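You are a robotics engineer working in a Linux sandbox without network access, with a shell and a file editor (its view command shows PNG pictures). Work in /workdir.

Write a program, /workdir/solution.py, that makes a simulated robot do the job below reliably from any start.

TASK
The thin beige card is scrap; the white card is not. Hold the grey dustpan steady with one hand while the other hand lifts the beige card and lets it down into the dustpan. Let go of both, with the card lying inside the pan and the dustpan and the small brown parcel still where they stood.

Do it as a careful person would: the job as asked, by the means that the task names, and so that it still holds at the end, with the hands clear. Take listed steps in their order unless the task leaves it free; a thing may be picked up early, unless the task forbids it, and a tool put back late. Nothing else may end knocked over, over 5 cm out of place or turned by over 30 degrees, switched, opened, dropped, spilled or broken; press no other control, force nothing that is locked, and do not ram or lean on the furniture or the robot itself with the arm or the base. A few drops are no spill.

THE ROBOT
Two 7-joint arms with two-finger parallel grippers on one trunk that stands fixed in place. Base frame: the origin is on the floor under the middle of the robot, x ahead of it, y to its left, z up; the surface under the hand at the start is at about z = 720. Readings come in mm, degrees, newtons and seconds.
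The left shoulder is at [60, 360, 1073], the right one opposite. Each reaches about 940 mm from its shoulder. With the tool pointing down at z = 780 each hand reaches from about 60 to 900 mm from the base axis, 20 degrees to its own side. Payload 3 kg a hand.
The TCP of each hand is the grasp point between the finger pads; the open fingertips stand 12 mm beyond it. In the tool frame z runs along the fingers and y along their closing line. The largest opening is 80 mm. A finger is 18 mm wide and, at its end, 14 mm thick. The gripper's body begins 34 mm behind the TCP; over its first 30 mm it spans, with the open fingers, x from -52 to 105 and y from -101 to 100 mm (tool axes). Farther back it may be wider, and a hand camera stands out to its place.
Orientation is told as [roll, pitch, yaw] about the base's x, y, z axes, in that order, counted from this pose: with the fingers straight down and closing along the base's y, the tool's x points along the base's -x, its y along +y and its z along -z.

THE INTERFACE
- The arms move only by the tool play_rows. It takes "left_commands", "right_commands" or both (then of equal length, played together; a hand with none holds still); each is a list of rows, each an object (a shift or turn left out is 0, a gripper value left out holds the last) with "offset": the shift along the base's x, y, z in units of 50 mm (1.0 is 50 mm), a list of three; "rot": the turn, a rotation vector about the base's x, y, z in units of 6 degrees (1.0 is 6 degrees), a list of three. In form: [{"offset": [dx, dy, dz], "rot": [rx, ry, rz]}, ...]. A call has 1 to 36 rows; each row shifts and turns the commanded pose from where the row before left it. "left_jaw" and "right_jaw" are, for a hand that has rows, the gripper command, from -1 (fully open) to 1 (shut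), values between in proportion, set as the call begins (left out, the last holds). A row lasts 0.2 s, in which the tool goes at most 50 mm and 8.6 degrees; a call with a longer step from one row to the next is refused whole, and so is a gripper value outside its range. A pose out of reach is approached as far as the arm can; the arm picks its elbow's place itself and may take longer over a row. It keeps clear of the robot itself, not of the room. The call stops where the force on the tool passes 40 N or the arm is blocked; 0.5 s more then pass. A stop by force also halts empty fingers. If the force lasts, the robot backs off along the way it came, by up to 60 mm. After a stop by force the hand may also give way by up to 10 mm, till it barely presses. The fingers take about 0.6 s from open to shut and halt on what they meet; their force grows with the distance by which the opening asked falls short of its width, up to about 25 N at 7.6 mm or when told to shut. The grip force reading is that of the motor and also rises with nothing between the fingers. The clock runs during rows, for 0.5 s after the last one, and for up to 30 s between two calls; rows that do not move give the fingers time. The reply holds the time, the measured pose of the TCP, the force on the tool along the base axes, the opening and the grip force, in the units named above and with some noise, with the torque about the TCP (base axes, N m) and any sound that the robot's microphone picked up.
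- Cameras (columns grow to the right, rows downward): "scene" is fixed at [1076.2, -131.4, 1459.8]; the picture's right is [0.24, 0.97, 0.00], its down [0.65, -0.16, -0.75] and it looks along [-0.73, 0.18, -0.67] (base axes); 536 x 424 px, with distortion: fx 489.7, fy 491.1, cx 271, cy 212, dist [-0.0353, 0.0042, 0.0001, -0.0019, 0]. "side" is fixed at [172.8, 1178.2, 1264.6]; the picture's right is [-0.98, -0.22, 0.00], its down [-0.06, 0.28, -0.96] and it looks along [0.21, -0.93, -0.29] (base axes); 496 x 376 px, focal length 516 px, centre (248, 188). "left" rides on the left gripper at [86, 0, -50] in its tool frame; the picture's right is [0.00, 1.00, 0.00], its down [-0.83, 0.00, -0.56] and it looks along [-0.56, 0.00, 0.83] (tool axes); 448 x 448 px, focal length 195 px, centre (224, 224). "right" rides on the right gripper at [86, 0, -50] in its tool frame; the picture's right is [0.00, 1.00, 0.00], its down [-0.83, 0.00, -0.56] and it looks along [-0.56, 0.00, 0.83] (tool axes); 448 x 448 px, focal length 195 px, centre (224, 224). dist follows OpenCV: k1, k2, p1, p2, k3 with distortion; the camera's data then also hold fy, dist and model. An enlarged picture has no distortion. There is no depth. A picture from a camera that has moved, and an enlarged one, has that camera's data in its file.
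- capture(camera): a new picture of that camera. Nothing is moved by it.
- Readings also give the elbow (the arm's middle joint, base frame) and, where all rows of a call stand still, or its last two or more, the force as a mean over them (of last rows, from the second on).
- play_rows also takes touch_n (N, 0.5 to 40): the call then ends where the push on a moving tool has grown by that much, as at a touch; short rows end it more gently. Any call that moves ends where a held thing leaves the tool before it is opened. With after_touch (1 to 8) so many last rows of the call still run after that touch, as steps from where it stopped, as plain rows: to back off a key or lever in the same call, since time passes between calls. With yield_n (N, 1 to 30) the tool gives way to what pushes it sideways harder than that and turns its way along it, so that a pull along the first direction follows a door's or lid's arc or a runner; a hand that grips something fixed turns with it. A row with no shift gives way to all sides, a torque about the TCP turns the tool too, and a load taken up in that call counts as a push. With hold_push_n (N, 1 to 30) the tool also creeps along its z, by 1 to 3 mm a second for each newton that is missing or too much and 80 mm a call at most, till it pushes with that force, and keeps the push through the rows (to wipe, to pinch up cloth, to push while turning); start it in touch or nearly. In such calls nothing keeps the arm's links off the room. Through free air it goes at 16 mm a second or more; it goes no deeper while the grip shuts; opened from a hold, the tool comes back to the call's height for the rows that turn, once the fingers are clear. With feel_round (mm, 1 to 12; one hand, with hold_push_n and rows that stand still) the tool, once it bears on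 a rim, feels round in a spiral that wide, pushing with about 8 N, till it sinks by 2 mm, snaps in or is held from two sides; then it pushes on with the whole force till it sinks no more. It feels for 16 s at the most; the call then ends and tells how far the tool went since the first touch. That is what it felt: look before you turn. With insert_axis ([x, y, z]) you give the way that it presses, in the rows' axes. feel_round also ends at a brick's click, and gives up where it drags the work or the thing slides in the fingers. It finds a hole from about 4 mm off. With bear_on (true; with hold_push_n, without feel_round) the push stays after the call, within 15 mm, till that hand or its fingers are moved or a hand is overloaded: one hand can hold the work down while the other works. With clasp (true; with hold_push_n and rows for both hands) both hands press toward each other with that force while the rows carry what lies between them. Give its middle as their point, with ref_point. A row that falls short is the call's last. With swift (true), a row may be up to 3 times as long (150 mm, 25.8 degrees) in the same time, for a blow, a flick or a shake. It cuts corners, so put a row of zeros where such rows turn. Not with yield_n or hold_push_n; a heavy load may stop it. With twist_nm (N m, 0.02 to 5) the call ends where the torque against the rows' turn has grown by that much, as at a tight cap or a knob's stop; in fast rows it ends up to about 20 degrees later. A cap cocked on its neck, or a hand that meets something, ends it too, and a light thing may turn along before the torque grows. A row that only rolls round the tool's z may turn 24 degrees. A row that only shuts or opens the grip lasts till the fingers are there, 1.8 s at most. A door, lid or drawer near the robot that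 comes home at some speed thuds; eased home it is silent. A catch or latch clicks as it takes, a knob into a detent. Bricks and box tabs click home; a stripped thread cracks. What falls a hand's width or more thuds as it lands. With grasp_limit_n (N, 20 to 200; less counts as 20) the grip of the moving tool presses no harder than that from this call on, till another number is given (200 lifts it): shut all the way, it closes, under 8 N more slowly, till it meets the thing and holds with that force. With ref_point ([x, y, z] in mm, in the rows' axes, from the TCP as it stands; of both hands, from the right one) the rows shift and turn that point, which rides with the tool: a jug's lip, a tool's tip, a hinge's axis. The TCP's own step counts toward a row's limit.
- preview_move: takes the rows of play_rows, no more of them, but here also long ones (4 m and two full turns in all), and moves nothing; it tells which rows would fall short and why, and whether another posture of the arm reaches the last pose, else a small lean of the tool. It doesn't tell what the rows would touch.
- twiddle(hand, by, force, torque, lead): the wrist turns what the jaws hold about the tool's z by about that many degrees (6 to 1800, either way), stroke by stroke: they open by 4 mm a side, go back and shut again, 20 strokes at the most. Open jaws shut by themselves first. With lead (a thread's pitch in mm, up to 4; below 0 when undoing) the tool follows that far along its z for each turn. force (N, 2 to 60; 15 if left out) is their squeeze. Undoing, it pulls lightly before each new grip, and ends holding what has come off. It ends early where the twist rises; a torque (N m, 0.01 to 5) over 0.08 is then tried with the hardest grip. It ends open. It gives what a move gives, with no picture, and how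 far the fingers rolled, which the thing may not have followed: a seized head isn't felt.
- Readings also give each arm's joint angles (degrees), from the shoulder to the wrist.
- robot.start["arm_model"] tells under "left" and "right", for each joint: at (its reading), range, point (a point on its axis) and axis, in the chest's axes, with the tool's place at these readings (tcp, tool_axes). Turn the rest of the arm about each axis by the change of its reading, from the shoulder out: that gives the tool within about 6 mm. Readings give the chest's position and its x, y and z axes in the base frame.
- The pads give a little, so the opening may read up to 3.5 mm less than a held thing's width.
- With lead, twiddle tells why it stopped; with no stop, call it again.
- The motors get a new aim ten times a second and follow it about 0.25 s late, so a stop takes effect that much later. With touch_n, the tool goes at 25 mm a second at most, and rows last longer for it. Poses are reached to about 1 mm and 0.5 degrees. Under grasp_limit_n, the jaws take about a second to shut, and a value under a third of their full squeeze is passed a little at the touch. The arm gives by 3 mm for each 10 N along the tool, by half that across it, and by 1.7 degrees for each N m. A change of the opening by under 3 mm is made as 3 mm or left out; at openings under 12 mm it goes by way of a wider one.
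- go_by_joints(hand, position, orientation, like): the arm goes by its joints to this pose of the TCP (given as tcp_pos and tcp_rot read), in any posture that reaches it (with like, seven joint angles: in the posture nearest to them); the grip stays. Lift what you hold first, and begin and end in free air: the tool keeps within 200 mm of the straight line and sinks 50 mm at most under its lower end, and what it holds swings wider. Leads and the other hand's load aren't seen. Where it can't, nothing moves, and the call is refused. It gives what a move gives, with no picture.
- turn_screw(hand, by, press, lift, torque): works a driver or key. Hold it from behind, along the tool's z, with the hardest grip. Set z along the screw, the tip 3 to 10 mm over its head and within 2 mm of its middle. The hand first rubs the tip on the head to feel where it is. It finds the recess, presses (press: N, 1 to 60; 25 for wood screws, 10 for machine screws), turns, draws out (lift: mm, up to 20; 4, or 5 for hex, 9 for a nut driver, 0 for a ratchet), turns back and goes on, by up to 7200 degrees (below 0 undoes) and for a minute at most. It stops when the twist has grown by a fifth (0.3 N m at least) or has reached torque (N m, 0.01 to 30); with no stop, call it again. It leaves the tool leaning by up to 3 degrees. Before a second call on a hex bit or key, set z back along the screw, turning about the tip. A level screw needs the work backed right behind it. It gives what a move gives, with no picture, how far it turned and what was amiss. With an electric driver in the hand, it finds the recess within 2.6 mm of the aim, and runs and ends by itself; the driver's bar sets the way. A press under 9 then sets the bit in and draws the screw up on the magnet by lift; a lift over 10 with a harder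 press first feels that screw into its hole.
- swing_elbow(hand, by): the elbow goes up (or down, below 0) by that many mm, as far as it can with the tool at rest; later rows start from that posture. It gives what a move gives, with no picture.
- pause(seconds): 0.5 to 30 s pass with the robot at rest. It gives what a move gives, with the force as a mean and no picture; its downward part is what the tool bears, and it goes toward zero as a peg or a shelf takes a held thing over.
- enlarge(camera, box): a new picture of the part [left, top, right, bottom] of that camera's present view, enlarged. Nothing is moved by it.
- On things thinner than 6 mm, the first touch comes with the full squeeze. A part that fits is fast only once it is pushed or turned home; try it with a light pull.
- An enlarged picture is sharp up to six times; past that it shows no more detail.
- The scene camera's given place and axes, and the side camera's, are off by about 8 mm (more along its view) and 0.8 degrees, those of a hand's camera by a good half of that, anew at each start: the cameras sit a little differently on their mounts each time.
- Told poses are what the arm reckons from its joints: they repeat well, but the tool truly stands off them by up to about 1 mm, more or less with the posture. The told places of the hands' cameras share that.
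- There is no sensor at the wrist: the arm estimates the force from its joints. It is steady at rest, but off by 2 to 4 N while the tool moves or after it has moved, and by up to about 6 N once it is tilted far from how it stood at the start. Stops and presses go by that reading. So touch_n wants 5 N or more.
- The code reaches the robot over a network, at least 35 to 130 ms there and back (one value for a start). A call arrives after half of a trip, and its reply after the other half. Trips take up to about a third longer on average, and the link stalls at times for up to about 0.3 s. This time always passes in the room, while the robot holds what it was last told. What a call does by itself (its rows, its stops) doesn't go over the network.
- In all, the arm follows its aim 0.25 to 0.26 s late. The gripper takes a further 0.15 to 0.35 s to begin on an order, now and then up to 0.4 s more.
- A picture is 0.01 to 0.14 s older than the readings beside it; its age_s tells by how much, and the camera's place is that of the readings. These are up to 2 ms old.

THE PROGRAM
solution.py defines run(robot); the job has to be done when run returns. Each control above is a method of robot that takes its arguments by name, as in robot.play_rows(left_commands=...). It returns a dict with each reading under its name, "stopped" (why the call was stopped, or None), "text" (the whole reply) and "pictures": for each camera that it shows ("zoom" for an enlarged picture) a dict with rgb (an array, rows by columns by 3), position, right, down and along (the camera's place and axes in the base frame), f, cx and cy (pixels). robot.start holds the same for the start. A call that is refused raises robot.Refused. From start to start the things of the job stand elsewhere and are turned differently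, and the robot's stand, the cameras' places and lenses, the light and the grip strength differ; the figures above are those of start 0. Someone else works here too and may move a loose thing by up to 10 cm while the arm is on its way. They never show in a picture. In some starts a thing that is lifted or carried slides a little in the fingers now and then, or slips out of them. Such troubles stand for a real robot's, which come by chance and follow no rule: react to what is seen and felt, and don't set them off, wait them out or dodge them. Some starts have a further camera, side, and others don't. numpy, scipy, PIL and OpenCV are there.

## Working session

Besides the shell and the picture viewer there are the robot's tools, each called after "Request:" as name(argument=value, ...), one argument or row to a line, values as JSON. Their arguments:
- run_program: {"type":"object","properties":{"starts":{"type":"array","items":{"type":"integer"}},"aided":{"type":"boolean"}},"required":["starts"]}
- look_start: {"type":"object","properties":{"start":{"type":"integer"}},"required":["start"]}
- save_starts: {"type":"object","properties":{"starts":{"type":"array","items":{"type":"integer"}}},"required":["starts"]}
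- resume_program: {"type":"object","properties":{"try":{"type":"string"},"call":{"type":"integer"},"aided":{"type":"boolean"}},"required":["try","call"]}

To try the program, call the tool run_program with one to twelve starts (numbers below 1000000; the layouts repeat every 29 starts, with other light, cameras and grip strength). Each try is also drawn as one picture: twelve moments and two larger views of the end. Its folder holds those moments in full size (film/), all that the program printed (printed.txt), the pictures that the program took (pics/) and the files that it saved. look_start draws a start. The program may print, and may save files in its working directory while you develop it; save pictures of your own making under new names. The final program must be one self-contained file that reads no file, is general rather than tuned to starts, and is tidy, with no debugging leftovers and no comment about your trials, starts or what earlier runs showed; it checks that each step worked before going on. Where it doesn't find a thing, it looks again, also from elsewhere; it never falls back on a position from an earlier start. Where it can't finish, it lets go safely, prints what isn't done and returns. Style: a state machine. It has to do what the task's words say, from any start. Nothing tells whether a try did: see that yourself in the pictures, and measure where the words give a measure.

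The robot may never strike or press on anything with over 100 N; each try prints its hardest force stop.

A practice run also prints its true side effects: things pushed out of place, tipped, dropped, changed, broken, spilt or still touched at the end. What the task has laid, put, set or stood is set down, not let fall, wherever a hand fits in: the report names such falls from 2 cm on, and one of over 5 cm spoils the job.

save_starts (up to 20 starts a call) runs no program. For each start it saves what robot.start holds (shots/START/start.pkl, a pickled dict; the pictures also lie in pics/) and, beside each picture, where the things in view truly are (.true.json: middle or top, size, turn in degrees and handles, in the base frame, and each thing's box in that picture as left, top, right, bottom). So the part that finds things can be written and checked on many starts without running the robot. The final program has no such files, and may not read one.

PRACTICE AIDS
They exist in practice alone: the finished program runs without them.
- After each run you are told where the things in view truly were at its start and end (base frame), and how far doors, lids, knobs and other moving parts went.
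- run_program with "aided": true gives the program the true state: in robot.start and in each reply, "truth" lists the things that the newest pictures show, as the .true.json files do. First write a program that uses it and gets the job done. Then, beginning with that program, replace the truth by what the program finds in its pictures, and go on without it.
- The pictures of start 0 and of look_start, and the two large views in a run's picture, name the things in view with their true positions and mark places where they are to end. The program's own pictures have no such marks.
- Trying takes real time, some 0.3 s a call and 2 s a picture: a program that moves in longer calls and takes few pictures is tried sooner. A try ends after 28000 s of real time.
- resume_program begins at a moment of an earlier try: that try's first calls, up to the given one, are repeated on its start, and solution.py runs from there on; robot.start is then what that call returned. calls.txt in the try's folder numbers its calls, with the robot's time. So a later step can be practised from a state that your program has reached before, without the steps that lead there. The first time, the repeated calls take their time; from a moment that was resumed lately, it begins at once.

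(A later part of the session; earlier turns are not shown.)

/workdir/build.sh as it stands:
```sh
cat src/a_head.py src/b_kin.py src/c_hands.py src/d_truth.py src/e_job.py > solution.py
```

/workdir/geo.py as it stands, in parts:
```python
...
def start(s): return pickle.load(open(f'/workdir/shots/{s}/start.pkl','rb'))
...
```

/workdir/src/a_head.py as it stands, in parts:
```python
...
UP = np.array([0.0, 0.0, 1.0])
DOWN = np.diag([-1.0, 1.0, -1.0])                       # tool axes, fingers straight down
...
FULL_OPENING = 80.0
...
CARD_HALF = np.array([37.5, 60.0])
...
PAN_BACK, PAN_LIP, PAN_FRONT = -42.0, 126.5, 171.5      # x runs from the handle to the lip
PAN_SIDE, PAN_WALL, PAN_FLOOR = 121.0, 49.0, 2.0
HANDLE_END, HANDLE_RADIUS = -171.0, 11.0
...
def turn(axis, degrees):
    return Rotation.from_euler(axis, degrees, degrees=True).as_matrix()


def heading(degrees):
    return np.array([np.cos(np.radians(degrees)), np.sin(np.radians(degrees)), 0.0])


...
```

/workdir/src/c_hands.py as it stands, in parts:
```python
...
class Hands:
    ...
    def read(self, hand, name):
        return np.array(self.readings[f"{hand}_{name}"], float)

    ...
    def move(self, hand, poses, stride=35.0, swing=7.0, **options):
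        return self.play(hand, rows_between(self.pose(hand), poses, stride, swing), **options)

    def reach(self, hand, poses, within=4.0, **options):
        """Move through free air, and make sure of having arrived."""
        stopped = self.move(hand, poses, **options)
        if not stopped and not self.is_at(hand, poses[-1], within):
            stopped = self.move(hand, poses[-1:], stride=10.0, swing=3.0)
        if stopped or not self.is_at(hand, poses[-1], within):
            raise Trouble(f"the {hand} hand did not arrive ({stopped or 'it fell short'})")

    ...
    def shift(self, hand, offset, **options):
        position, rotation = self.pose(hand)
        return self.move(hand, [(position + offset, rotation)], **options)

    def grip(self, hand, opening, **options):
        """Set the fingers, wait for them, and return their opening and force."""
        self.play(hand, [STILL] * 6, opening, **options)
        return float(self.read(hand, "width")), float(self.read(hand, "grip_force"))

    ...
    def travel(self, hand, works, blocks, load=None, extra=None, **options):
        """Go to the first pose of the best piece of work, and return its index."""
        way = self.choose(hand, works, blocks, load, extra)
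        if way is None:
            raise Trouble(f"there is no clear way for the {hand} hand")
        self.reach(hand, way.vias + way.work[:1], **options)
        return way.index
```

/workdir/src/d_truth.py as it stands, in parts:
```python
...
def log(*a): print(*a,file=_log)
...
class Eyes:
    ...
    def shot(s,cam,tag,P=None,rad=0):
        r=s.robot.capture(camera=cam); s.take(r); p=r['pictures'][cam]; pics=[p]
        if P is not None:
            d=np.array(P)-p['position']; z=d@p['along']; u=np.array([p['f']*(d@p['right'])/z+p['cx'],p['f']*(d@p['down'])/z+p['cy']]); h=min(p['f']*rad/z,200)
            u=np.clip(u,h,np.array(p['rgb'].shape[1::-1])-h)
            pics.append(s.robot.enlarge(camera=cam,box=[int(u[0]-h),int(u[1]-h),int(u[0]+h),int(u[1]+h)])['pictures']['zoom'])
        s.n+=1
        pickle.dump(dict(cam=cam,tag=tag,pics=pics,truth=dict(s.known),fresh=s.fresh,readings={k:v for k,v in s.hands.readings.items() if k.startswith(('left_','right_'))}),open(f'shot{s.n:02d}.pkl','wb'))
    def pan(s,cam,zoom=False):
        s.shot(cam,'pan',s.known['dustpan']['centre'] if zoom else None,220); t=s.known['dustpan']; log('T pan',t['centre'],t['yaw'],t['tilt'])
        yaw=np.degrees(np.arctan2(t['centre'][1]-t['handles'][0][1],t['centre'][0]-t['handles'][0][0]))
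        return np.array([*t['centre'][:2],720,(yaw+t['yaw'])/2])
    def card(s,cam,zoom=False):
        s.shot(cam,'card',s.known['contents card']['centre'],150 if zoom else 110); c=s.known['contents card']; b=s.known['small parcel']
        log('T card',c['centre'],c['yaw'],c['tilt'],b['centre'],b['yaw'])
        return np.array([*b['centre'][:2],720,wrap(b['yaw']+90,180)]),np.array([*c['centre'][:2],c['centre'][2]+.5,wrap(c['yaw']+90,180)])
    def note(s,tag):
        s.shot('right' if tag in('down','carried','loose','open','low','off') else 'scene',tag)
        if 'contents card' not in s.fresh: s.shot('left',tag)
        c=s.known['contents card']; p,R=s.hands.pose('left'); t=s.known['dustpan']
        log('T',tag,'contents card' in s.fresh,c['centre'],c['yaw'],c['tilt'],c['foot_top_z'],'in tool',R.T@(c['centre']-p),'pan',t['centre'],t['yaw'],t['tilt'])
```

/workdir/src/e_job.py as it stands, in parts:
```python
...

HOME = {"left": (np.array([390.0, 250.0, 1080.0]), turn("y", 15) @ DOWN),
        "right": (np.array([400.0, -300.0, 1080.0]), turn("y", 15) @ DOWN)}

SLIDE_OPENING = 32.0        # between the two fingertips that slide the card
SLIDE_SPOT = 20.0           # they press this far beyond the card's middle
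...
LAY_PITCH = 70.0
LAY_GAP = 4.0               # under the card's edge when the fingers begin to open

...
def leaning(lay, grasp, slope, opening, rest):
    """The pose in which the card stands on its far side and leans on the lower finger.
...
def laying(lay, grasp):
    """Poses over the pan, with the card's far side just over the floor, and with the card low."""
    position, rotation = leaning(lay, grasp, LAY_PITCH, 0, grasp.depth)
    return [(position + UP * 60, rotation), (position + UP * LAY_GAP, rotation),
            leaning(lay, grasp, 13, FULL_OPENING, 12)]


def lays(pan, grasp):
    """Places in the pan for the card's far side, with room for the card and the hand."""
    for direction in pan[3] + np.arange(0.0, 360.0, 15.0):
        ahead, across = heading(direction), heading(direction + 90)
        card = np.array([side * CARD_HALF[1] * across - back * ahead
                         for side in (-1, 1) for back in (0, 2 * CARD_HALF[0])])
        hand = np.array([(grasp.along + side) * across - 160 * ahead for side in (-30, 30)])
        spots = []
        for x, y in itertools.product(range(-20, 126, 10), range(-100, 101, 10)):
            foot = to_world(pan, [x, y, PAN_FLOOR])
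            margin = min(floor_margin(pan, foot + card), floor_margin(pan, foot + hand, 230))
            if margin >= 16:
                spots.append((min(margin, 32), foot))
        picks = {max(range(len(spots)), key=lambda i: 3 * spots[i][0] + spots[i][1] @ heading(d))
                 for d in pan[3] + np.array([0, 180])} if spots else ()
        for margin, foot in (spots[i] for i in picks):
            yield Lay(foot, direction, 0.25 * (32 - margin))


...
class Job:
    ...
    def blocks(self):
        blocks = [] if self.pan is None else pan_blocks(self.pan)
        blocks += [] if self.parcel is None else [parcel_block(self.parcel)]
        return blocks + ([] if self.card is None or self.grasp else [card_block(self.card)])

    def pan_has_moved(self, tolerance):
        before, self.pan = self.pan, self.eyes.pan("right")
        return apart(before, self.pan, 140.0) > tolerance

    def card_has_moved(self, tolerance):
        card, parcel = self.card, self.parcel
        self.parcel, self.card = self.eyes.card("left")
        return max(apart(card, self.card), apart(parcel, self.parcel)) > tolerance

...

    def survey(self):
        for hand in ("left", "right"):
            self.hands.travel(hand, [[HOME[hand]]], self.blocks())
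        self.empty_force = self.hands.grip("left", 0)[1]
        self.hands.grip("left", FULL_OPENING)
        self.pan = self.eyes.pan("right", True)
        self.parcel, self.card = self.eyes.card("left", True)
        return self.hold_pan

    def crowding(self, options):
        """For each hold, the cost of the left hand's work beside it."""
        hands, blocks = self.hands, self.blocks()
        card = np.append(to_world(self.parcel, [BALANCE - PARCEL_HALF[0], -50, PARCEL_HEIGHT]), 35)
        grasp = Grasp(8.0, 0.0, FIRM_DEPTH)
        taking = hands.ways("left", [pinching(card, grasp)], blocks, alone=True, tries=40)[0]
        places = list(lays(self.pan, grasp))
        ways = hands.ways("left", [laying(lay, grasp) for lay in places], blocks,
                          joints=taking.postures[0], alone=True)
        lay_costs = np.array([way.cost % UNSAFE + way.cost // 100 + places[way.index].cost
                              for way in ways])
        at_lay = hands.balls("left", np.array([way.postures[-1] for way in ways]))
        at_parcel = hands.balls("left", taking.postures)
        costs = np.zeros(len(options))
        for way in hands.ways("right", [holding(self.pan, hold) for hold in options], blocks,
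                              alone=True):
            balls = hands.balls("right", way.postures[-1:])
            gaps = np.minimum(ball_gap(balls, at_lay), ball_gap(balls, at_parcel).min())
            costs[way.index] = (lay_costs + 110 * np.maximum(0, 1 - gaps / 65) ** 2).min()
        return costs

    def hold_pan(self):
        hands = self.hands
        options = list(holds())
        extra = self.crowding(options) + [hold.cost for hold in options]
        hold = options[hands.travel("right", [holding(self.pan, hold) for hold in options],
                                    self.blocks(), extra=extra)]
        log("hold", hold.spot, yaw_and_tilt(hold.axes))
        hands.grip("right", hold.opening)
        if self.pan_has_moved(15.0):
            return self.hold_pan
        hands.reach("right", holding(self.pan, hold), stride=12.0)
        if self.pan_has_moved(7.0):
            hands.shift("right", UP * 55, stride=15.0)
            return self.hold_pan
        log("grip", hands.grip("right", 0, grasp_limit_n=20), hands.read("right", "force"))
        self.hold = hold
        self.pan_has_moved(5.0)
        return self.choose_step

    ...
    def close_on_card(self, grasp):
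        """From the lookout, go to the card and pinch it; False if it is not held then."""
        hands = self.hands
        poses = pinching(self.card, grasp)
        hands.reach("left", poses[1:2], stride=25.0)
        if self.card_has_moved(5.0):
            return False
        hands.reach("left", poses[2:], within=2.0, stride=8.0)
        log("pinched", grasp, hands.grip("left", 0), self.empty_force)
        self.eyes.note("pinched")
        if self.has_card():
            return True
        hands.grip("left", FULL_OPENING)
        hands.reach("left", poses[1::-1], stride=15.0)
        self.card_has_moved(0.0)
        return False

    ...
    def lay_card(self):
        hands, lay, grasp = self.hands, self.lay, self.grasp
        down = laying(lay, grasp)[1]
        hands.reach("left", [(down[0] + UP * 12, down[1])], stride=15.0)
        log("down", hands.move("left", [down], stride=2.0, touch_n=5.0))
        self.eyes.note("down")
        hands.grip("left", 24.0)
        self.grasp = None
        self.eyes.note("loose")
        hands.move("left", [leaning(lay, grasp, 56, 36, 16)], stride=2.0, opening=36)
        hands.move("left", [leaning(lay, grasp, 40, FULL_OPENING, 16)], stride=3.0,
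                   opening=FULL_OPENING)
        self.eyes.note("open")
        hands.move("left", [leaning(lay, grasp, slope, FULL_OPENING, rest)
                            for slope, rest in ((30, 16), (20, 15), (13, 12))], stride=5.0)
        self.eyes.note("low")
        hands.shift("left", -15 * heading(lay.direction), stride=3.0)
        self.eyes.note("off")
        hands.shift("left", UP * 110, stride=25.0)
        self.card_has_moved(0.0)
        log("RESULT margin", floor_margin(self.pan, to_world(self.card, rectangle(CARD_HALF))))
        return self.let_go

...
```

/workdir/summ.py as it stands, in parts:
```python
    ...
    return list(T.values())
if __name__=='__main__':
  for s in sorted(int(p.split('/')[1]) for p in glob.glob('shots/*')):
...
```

```bash
cd /workdir && cat > lg.sh <<'EOF'
for d in "$@"; do echo "== $d"; sed 's/np.float64//g; s/  */ /g; s/\.0\b//g' $d/log.txt | grep -v "${SKIP:-^T pan}" | cut -c1-${W:-190}; tail -1 $d/printed.txt 2>/dev/null; done
EOF
sh lg.sh runs/008_*
```

```text
== runs/008_start10
STATE survey 0
way left 0 0.2 0 [ 21.6 -26.9 -4.9 142.2 2.3 78.9 16.8]
way right 0 0.1 0 [ 3.2 -27. 5. 142.2 4.2 79.7 6. ]
T card [400, 294, 820] -90 0 [450, 300, 770] -90
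STATE hold_pan 8.9
way right 37 2.7 73.8 [-13. 24. -5.4 151.9 64.3 48.7 4. ]
hold [100, -121, 23] ((0), array([0. , 0.8, 0. ]))
grip (2.9, 21.2) [-2.2 0.2 0.3]
STATE choose_step 25.1
STATE turn_card 25.1
way left 12 1.2 5.2 [ 20.7 17. 32.4 164.4 -99.6 83.7 87.2]
T card [400, 294, 820] -90 0 [450, 300, 770] -90
T card [400, 294, 820] -90 0 [450, 300, 770] -90
pinched Grasp(along=-44, skew=(42), depth=(6.5)) (0.1, 34.2) 27.2
T pinched True [405, 298, 836] -88 13 [820, 851] in tool [ 7.3 1.7 63.6] pan [468, -267, 752] -85 0
T turned True [388, 240, 835] -61 12 [820, 850] in tool [ 7.7 1.9 63.8] pan [468, -267, 752] -85 0
T card [388, 237, 820] -62 0 [450, 300, 770] -90
goal [386. 234. 820.5 28. ] [388. 237. 820.5 28. ]
STATE choose_step 43.8
STATE pinch_card 43.8
way left 0 2 0 [ 3.2 21. 47.2 165.4 -103.1 89.8 86.5]
T card [388, 237, 820] -62 0 [450, 300, 770] -90
T card [388, 237, 820] -62 0 [450, 300, 770] -90
pinched Grasp(along=(16), skew=0, depth=(22)) (0.3, 35) 27.2
T pinched True [391, 239, 831] -62 15 [821, 842] in tool [-15.4 -0.8 27.3] pan [468, -267, 752] -85 0
STATE carry_card 55.2
way left 0 4.5 2.5 [ 37. 75.6 37.7 56.6 -66.6 57.9 0.5]
lay [40. 90. 2.] 5.140620314222559 34.9
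T carried True [548, -299, 816] -85 70 [780, 851] in tool [-15. -0.3 28.3] pan [468, -267, 752] -85 0
STATE lay_card 61.3
down None
T down True [548, -299, 762] -85 70 [726, 797] in tool [-14.8 1.5 27.7] pan [468, -267, 752] -85 0
T loose True [543, -299, 757] -85 62 [723, 791] in tool [-14.5 -5. 30.8] pan [468, -267, 752] -85 0
T open True [537, -300, 745] -86 34 [723, 767] in tool [-14.7 -16.3 30.8] pan [468, -267, 752] -85 0
T low True [537, -299, 724] -88 0 [723, 725] in tool [-14.4 0.7 32. ] pan [468, -267, 752] -85 0
T off True [536, -299, 724] -88 0 [723, 725] in tool [-14.2 14.1 36.9] pan [467, -267, 752] -85 0
T card [537, -299, 724] -88 0 [450, 300, 770] -90
RESULT margin 13.417886939624182
STATE let_go 75.3
way left 0 1 0 [-24.3 -33.3 35.5 141.3 19.7 83.1 -1.2]
way right 0 0.4 0 [ 3.6 -27. 4.6 142.2 4.1 79.6 6.2]
T end True [537, -299, 724] -88 0 [723, 725] in tool [-232. -549.3 306.5] pan [468, -267, 752] -85 0
== runs/008_start7
STATE survey 0
way left 0 0.2 0 [-26. -34. 36.9 141.2 20.6 83.5 -2. ]
way right 0 0.1 0 [ 1.6 -27.1 6.5 142.1 4.8 79.8 5.5]
T card [400, 194, 820] -90 0 [450, 200, 770] -90
STATE hold_pan 9.2
way right 33 7.1 8.5 [ 12.4 8.9 5.1 167.4 -154.2 24.9 -5. ]
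hold [-135, 0, 50.53] ((-180), array([ 0. , 0.5, -0. ]))
grip (21.8, 19.3) [-1.2 -0.8 1. ]
STATE choose_step 27.6
STATE turn_card 27.6
way left 1 1.2 3.3 [-24.6 -78.5 120.1 163.7 -0.9 9. 29.5]
T card [400, 194, 820] -90 0 [450, 200, 770] -90
T card [400, 194, 820] -90 0 [450, 200, 770] -90
pinched Grasp(along=-44, skew=(24), depth=(8)) (0, 38.1) 30.3
T pinched True [405, 197, 835] -89 15 [820, 850] in tool [25.1 -0.5 56.2] pan [441, -291, 752] -4 0
T turned True [390, 137, 835] -71 15 [820, 851] in tool [24.9 -0.9 55.9] pan [441, -291, 752] -4 0
T card [387, 135, 820] -72 0 [450, 200, 770] -90
goal [386. 134. 820.5 18. ] [387. 135. 820.5 18. ]
STATE choose_step 47.3
STATE pinch_card 47.3
way left 0 0.7 0 [-27.4 -73.9 114.5 163.2 -27.5 10. 48.8]
T card [387, 135, 820] -72 0 [450, 200, 770] -90
T card [387, 135, 820] -72 0 [450, 200, 770] -90
pinched Grasp(along=(12), skew=0, depth=(22)) (0.2, 39) 30.3
T pinched True [392, 136, 831] -73 15 [821, 842] in tool [-12.9 -0.8 29.4] pan [441, -291, 752] -4 0
STATE carry_card 57.4
way left 9 2.6 2.5 [ 32. 88.6 57.1 47.7 -56.7 48.8 -114.3]
lay [ 40. -90. 2.] 266.0607377485762 39.2
T carried True [475, -371, 817] 176 70 [780, 853] in tool [-12.5 0.3 28.4] pan [441, -291, 752] -4 0
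STATE lay_card 66.3
down None
T down True [475, -372, 760] 176 70 [724, 797] in tool [-13.2 0.6 29.2] pan [441, -291, 752] -4 0
T loose True [475, -366, 757] 176 61 [723, 790] in tool [-13.5 -6.2 29.9] pan [441, -291, 752] -4 0
T open True [475, -364, 741] 175 26 [723, 758] in tool [-13.4 -14. 36.4] pan [441, -291, 752] -4 0
T low True [474, -365, 724] 175 0 [723, 725] in tool [-13.4 5.4 34. ] pan [441, -291, 752] -4 0
T off True [476, -362, 724] 176 0 [723, 725] in tool [-11.7 16.3 37.5] pan [441, -289, 752] -3 0
T card [475, -365, 724] 175 0 [450, 200, 770] -90
RESULT margin 10.906281514716511
STATE let_go 80.2
way left 0 1 0 [-20.3 -31.9 32.2 141.4 18. 82.4 0.7]
way right 0 6.7 0 [ -7.1 -27.8 14.2 142. 7.9 80.2 2.3]
T end True [475, -365, 724] 175 0 [723, 725] in tool [-175.8 -614.2 325.6] pan [441, -291, 752] -4 0
== runs/008_start9
STATE survey 0
way left 0 0.2 0 [ 23.3 -26.9 -6.4 142.2 1.7 78.9 17.4]
way right 0 0.1 0 [ -0.1 -27.2 8. 142.2 5.4 79.8 4.9]
T card [350, 294, 820] -90 0 [400, 300, 770] -90
STATE hold_pan 9.8
way right 26 1 2.1 [ -3.3 20.9 -18.1 145.2 36.6 30.3 -166. ]
hold [-135, 0, 50.53] ((0), array([ 0. , -0.3, 0. ]))
grip (21.8, 22) [ 1.1 -0.5 2.4]
STATE choose_step 25.6
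STATE turn_card 25.6
way left 12 2.5 5.2 [ 34.3 15.2 29.4 167.5 -89.3 82.4 90.9]
T card [350, 294, 820] -90 0 [400, 300, 770] -90
T card [350, 294, 820] -90 0 [400, 300, 770] -90
pinched Grasp(along=-44, skew=(42), depth=(6.5)) (0.5, 19.3) 15.2
T pinched True [355, 298, 836] -88 13 [820, 852] in tool [ 6.5 1.7 62.1] pan [380, -388, 752] 111 0
T turned True [339, 239, 836] -61 13 [820, 851] in tool [ 6.4 1.8 62.5] pan [380, -388, 752] 111 0
T card [339, 236, 820] -61 0 [400, 300, 770] -90
goal [336. 234. 820.5 28. ] [339. 236. 820.5 29. ]
STATE choose_step 45.4
STATE pinch_card 45.4
way left 0 5 0 [134.2 28.8 -60.6 169.3 -73.5 50. 86.9]
T card [339, 236, 820] -61 0 [400, 300, 770] -90
T card [339, 236, 820] -61 0 [400, 300, 770] -90
pinched Grasp(along=(20), skew=0, depth=(22)) (0.5, 22.2) 15.2
T pinched True [342, 238, 832] -62 15 [822, 842] in tool [-20. 0.3 27.3] pan [380, -388, 752] 111 0
STATE carry_card 57
way left 10 1.7 2.5 [ 53.4 67.2 23.3 63.9 -49.7 59.7 23. ]
lay [ 40. -70. 2.] 380.86277943278026 21.5
T carried True [420, -330, 816] -69 70 [780, 852] in tool [-20.5 -0. 27.9] pan [380, -388, 752] 111 0
STATE lay_card 63.9
down None
T down True [420, -330, 760] -69 70 [724, 796] in tool [-20. 0.4 28.7] pan [380, -388, 752] 111 0
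T loose True [414, -332, 757] -69 61 [723, 790] in tool [-19.8 -6.4 29.4] pan [380, -388, 752] 111 0
T open True [410, -335, 744] -72 31 [723, 764] in tool [-20.9 -16.8 32.4] pan [380, -388, 752] 111 0
T low True [409, -334, 724] -74 0 [723, 725] in tool [-19.8 -0.2 32.5] pan [379, -388, 752] 111 0
T off True [402, -335, 724] -72 0 [723, 725] in tool [-18. 5.6 34.8] pan [374, -390, 752] 113 0
T card [409, -334, 724] -74 0 [400, 300, 770] -90
RESULT margin 19.16884823146604
STATE let_go 77.8
way left 0 0.6 0 [ 6.6 -27. 8.6 142.1 7.6 79.4 11.4]
way right 0 0.7 0 [ -0.2 -27.2 8.1 142.2 5.4 79.8 4.8]
T end True [409, -334, 724] -74 0 [723, 725] in tool [-113.5 -583.5 340.7] pan [379, -388, 752] 111 0
```

View /workdir/runs/008_start10/film.png

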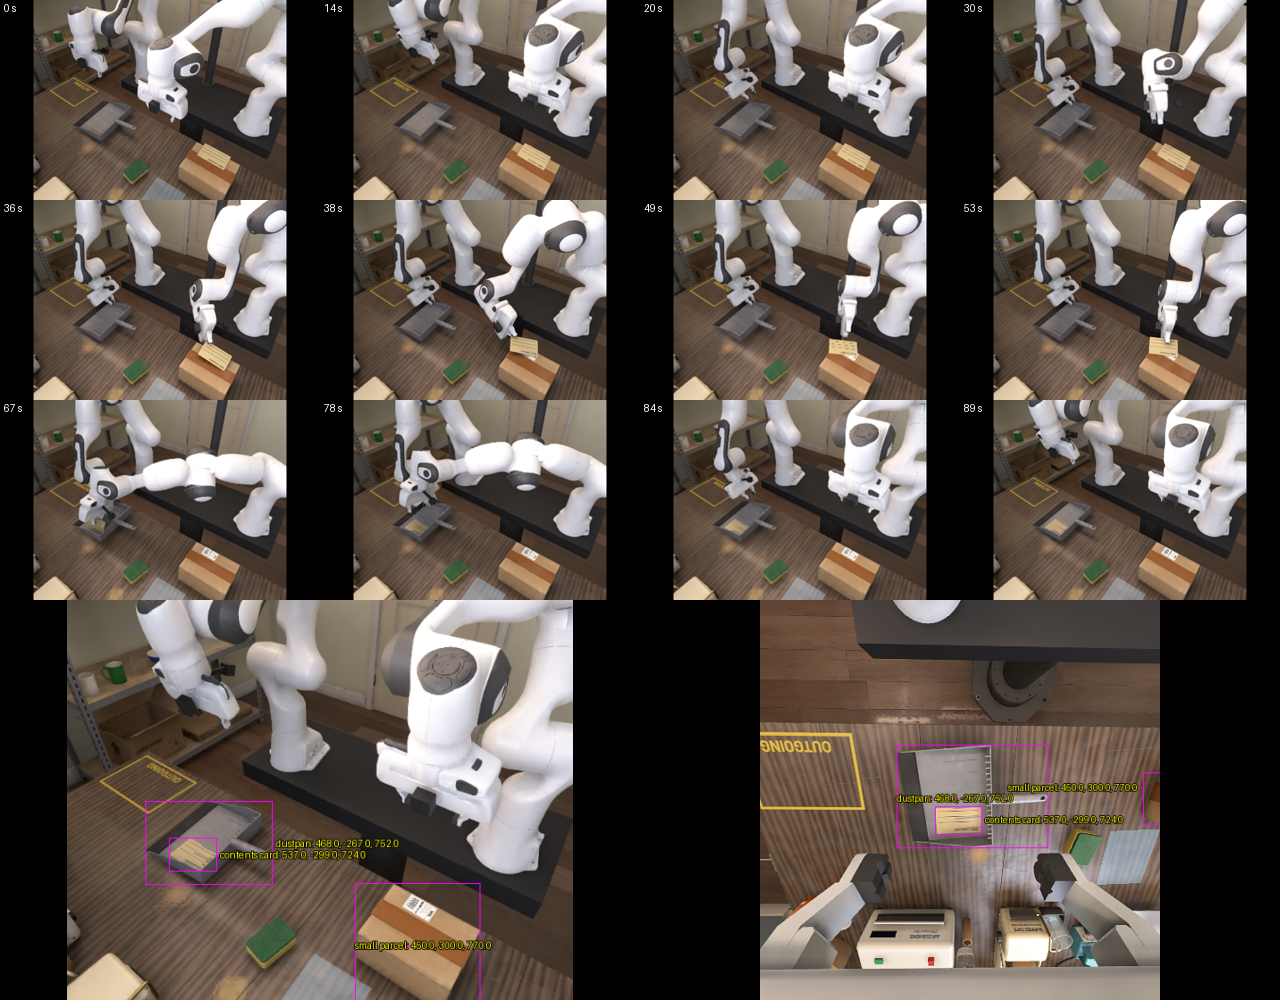

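```bash
cd /workdir && cat > shots.py <<'EOF'
import pickle,glob,sys,cv2,numpy as np
def load(d): return [pickle.load(open(f,'rb')) for f in sorted(glob.glob(d+'/shot*.pkl'))]
def sheet(ims,cols,sz,out):
    o=[]
    for im,label in ims:
        h,w=im.shape[:2]; k=min(sz/w,sz/h); im=cv2.resize(im,None,fx=k,fy=k,interpolation=cv2.INTER_AREA if k<1 else cv2.INTER_CUBIC)
        c=np.zeros((sz,sz,3),np.uint8); c[:im.shape[0],:im.shape[1]]=im[:sz,:sz]; cv2.putText(c,label,(4,14),0,.45,(255,255,0),1); o.append(c)
    while len(o)%cols: o.append(np.zeros_like(o[0]))
    cv2.imwrite(out,np.vstack([np.hstack(o[i:i+cols]) for i in range(0,len(o),cols)])[:,:,::-1])
if __name__=='__main__':
    S=load(sys.argv[1])
    sheet([(p['rgb'],f"{i} {s['cam']} {s['tag']}") for i,s in enumerate(S) if s['cam']!='scene' for p in s['pics'][:int(sys.argv[2])]],6,280,'viz/shots.png')
EOF
python3 shots.py runs/008_start9 1
```

```text
(no output)
```

View /workdir/viz/shots.png

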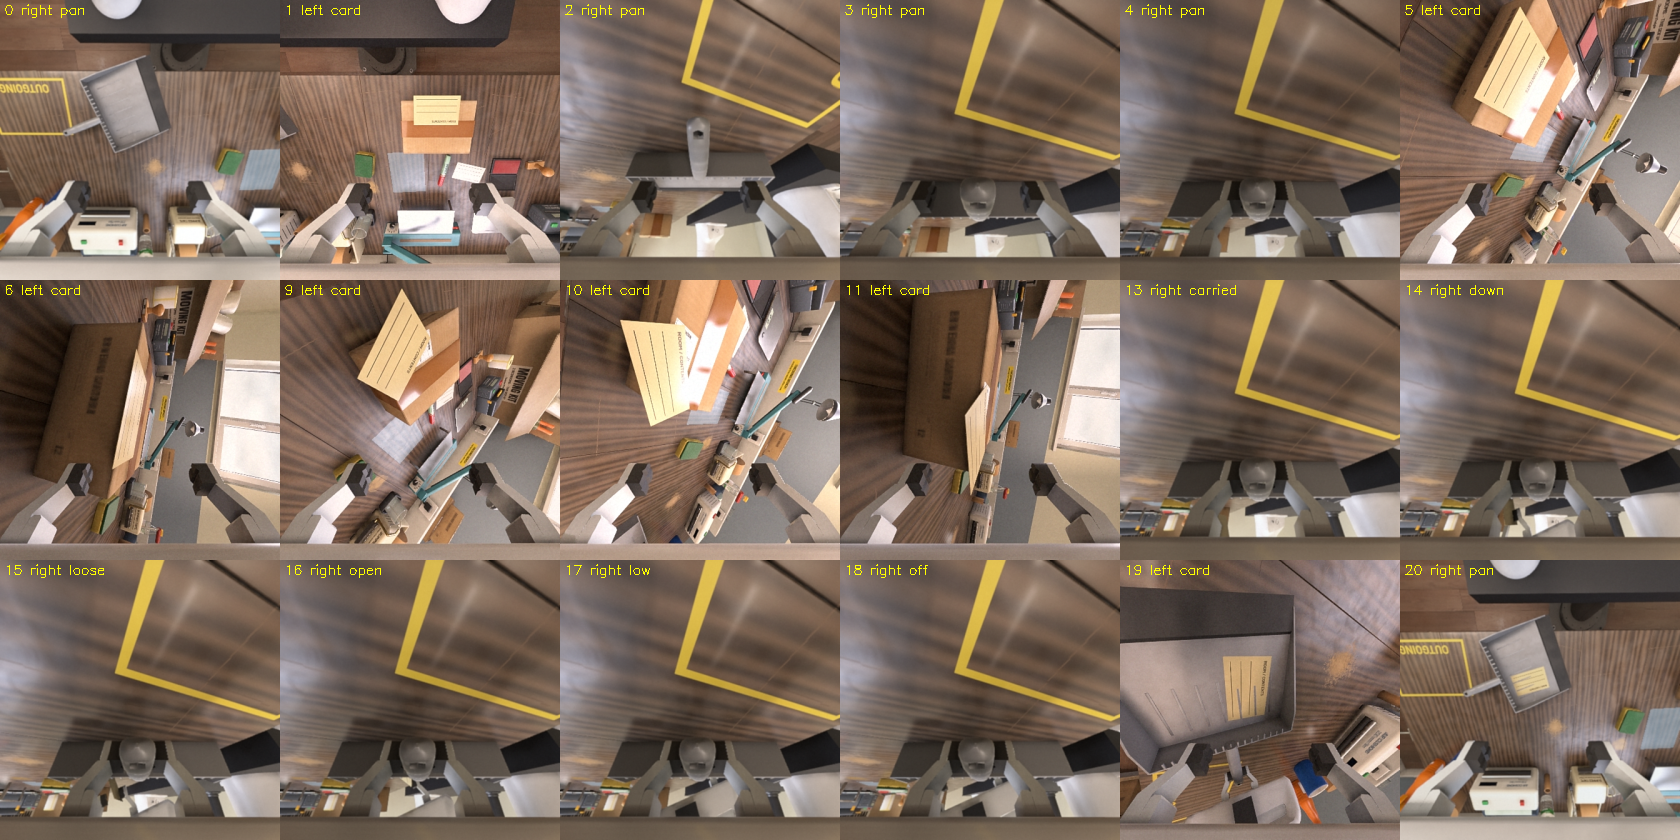

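```bash
cd /workdir && python3 - <<'EOF'
from shots import *
from geo import start
ims=[];keys=set()
for s in range(40):
    st=start(s)
    for c in('left','right'): keys.add((c,tuple(sorted(k for k in st['pictures'][c])),st['pictures'][c]['rgb'].shape))
print(keys); print(sorted(round(start(s)['pictures']['left']['f']) for s in range(40)))
sheet([(start(s)['pictures']['right' if s%2 else 'left']['rgb'][:330],str(s)) for s in range(0,35)],7,230,'viz/shots.png')
im=cv2.imread('viz/shots.png'); im=np.vstack([im[i*230:i*230+170] for i in range(5)]); cv2.imwrite('viz/shots.png',im)
EOF
```

```text
{('left', ('age_s', 'along', 'cx', 'cy', 'down', 'f', 'position', 'rgb', 'right'), (448, 448, 3)), ('right', ('age_s', 'along', 'cx', 'cy', 'down', 'f', 'position', 'rgb', 'right'), (448, 448, 3))}
[195, 195, 195, 195, 195, 195, 195, 195, 195, 195, 195, 195, 195, 195, 195, 195, 195, 195, 195, 195, 195, 195, 195, 195, 195, 195, 195, 195, 195, 195, 195, 195, 195, 195, 195, 195, 195, 195, 195, 195]
```

View /workdir/viz/shots.png

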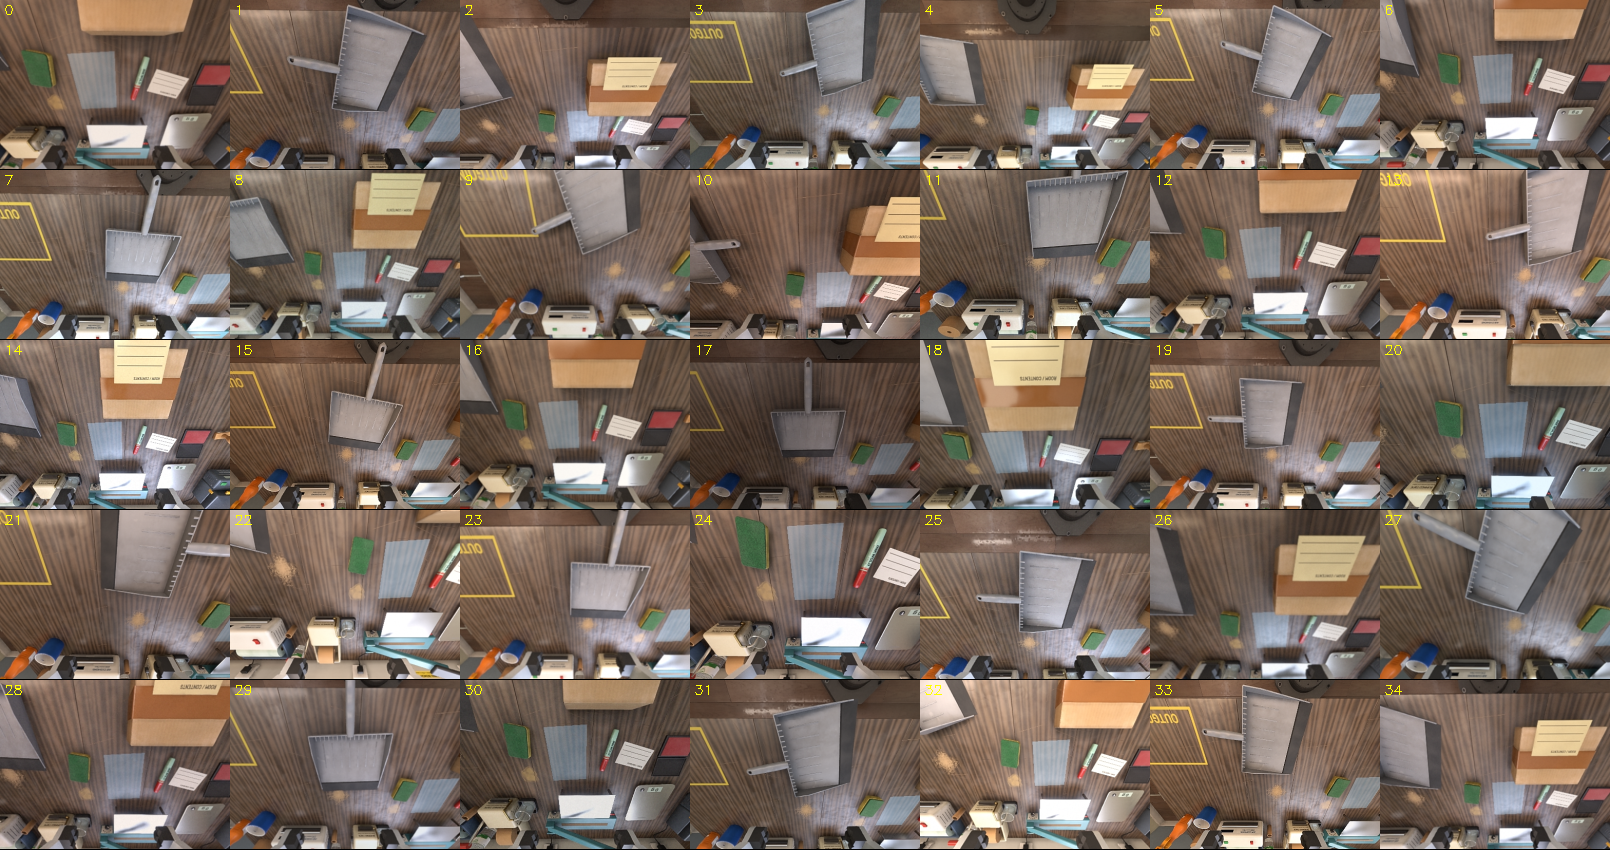

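```bash
cd /workdir && python3 - <<'EOF'
s=open('src/a_head.py').read()
s=s.replace("PAN_SIDE, PAN_WALL, PAN_FLOOR = 121.0, 49.0, 2.0","PAN_SIDE, PAN_WALL, PAN_FLOOR = 121.0, 49.0, 3.0")
open('src/a_head.py','w').write(s)
s=open('src/e_job.py').read()
a=s.index('HOME = {'); b=s.index('SLIDE_OPENING')
s=s[:a]+'''def overhead(x, y, z, yaw, tilt=0.0):
    return np.array([x, y, z], float), turn("z", yaw) @ turn("y", tilt) @ DOWN


LOOKOUTS = {"left": [overhead(390, 250, 1080, 0, 15), overhead(450, 170, 1060, -90),
                     overhead(470, 330, 1130, 0, 25), overhead(430, 60, 1100, 0, 20)],
            "right": [overhead(400, -300, 1080, 0, 15), overhead(450, -370, 1060, 90),
                      overhead(480, -380, 1140, 0, 25), overhead(450, -170, 1120, 0, 20)]}

'''+s[b:]
s=s.replace("LAY_GAP = 4.0 ","LAY_SLIP = 10.0             # the card's far side slips ahead as the card comes down\nLAY_GAP = 4.0 ")
s=s.replace("leaning(lay, grasp, 13, FULL_OPENING, 12)]","leaning(lay, grasp, 23, FULL_OPENING, 19)]")
s=s.replace("for back in (0, 2 * CARD_HALF[0])])","for back in (-LAY_SLIP, 2 * CARD_HALF[0])])")
s=s.replace("- 160 * ahead for","- 150 * ahead for").replace("if margin >= 16:","if margin >= 14:")
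a=s.index('    def survey('); b=s.index('    def crowding')
s=s[:a]+'''    def survey(self):
        for k in (0, 1):
            for hand in ("left", "right"):
                self.hands.travel(hand, [[LOOKOUTS[hand][k]]], self.blocks())
            self.pan = self.eyes.pan("right", True)
            self.parcel, self.card = self.eyes.card("left", True)
        self.empty_force = self.hands.grip("left", 0)[1]
        self.hands.grip("left", FULL_OPENING)
        return self.hold_pan

'''+s[b:]
s=s.replace('''    def pan_has_moved(self, tolerance):
        before, self.pan = self.pan, self.eyes.pan("right")''','''    def pan_has_moved(self, tolerance, hand="right"):
        before, self.pan = self.pan, self.eyes.pan(hand, hand=="left")''')
s=s.replace("if self.pan_has_moved(7.0):",'if self.pan_has_moved(7.0, "left"):').replace("        self.pan_has_moved(5.0)\n","")
s=s.replace('''        hands.reach("left", poses[1:2], stride=25.0)
        if self.card_has_moved(5.0):
            return False
        hands.reach("left", poses[2:], within=2.0, stride=8.0)
''','''        hands.reach("left", poses[1:2], stride=25.0)
        hands.reach("left", poses[2:], within=2.0, stride=8.0)
        if self.card_has_moved(5.0):
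            hands.reach("left", poses[1::-1], stride=15.0)
            return False
''')
a=s.index('        hands.grip("left", 24.0)'); b=s.index('        hands.shift("left", UP * 110')
s=s[:a]+'''        self.grasp = None
        for opening, slope, rest in ((24, 61, 25), (52, 50, 25), (FULL_OPENING, 30, 20)):
            hands.grip("left", opening)
            self.eyes.note("open")
            hands.move("left", [leaning(lay, grasp, slope, opening, rest)], stride=4.0)
        hands.move("left", laying(lay, grasp)[2:], stride=4.0)
        self.eyes.note("low")
        hands.shift("left", -14 * heading(lay.direction), stride=3.0)
        self.eyes.note("off")
'''+s[b:]
s=s.replace("[[HOME[hand]]]","[[LOOKOUTS[hand][0]]]")
open('src/e_job.py','w').write(s)
s=open('src/d_truth.py').read()
s=s.replace("s.shot('right' if tag in('down','carried','loose','open','low','off') else 'scene',tag)","s.shot('left',tag)").replace("if 'contents card' not in s.fresh: s.shot('left',tag)","if 'contents card' not in s.fresh: s.shot('scene',tag)")
open('src/d_truth.py','w').write(s)
EOF
sh build.sh
```

```text
(no output)
```

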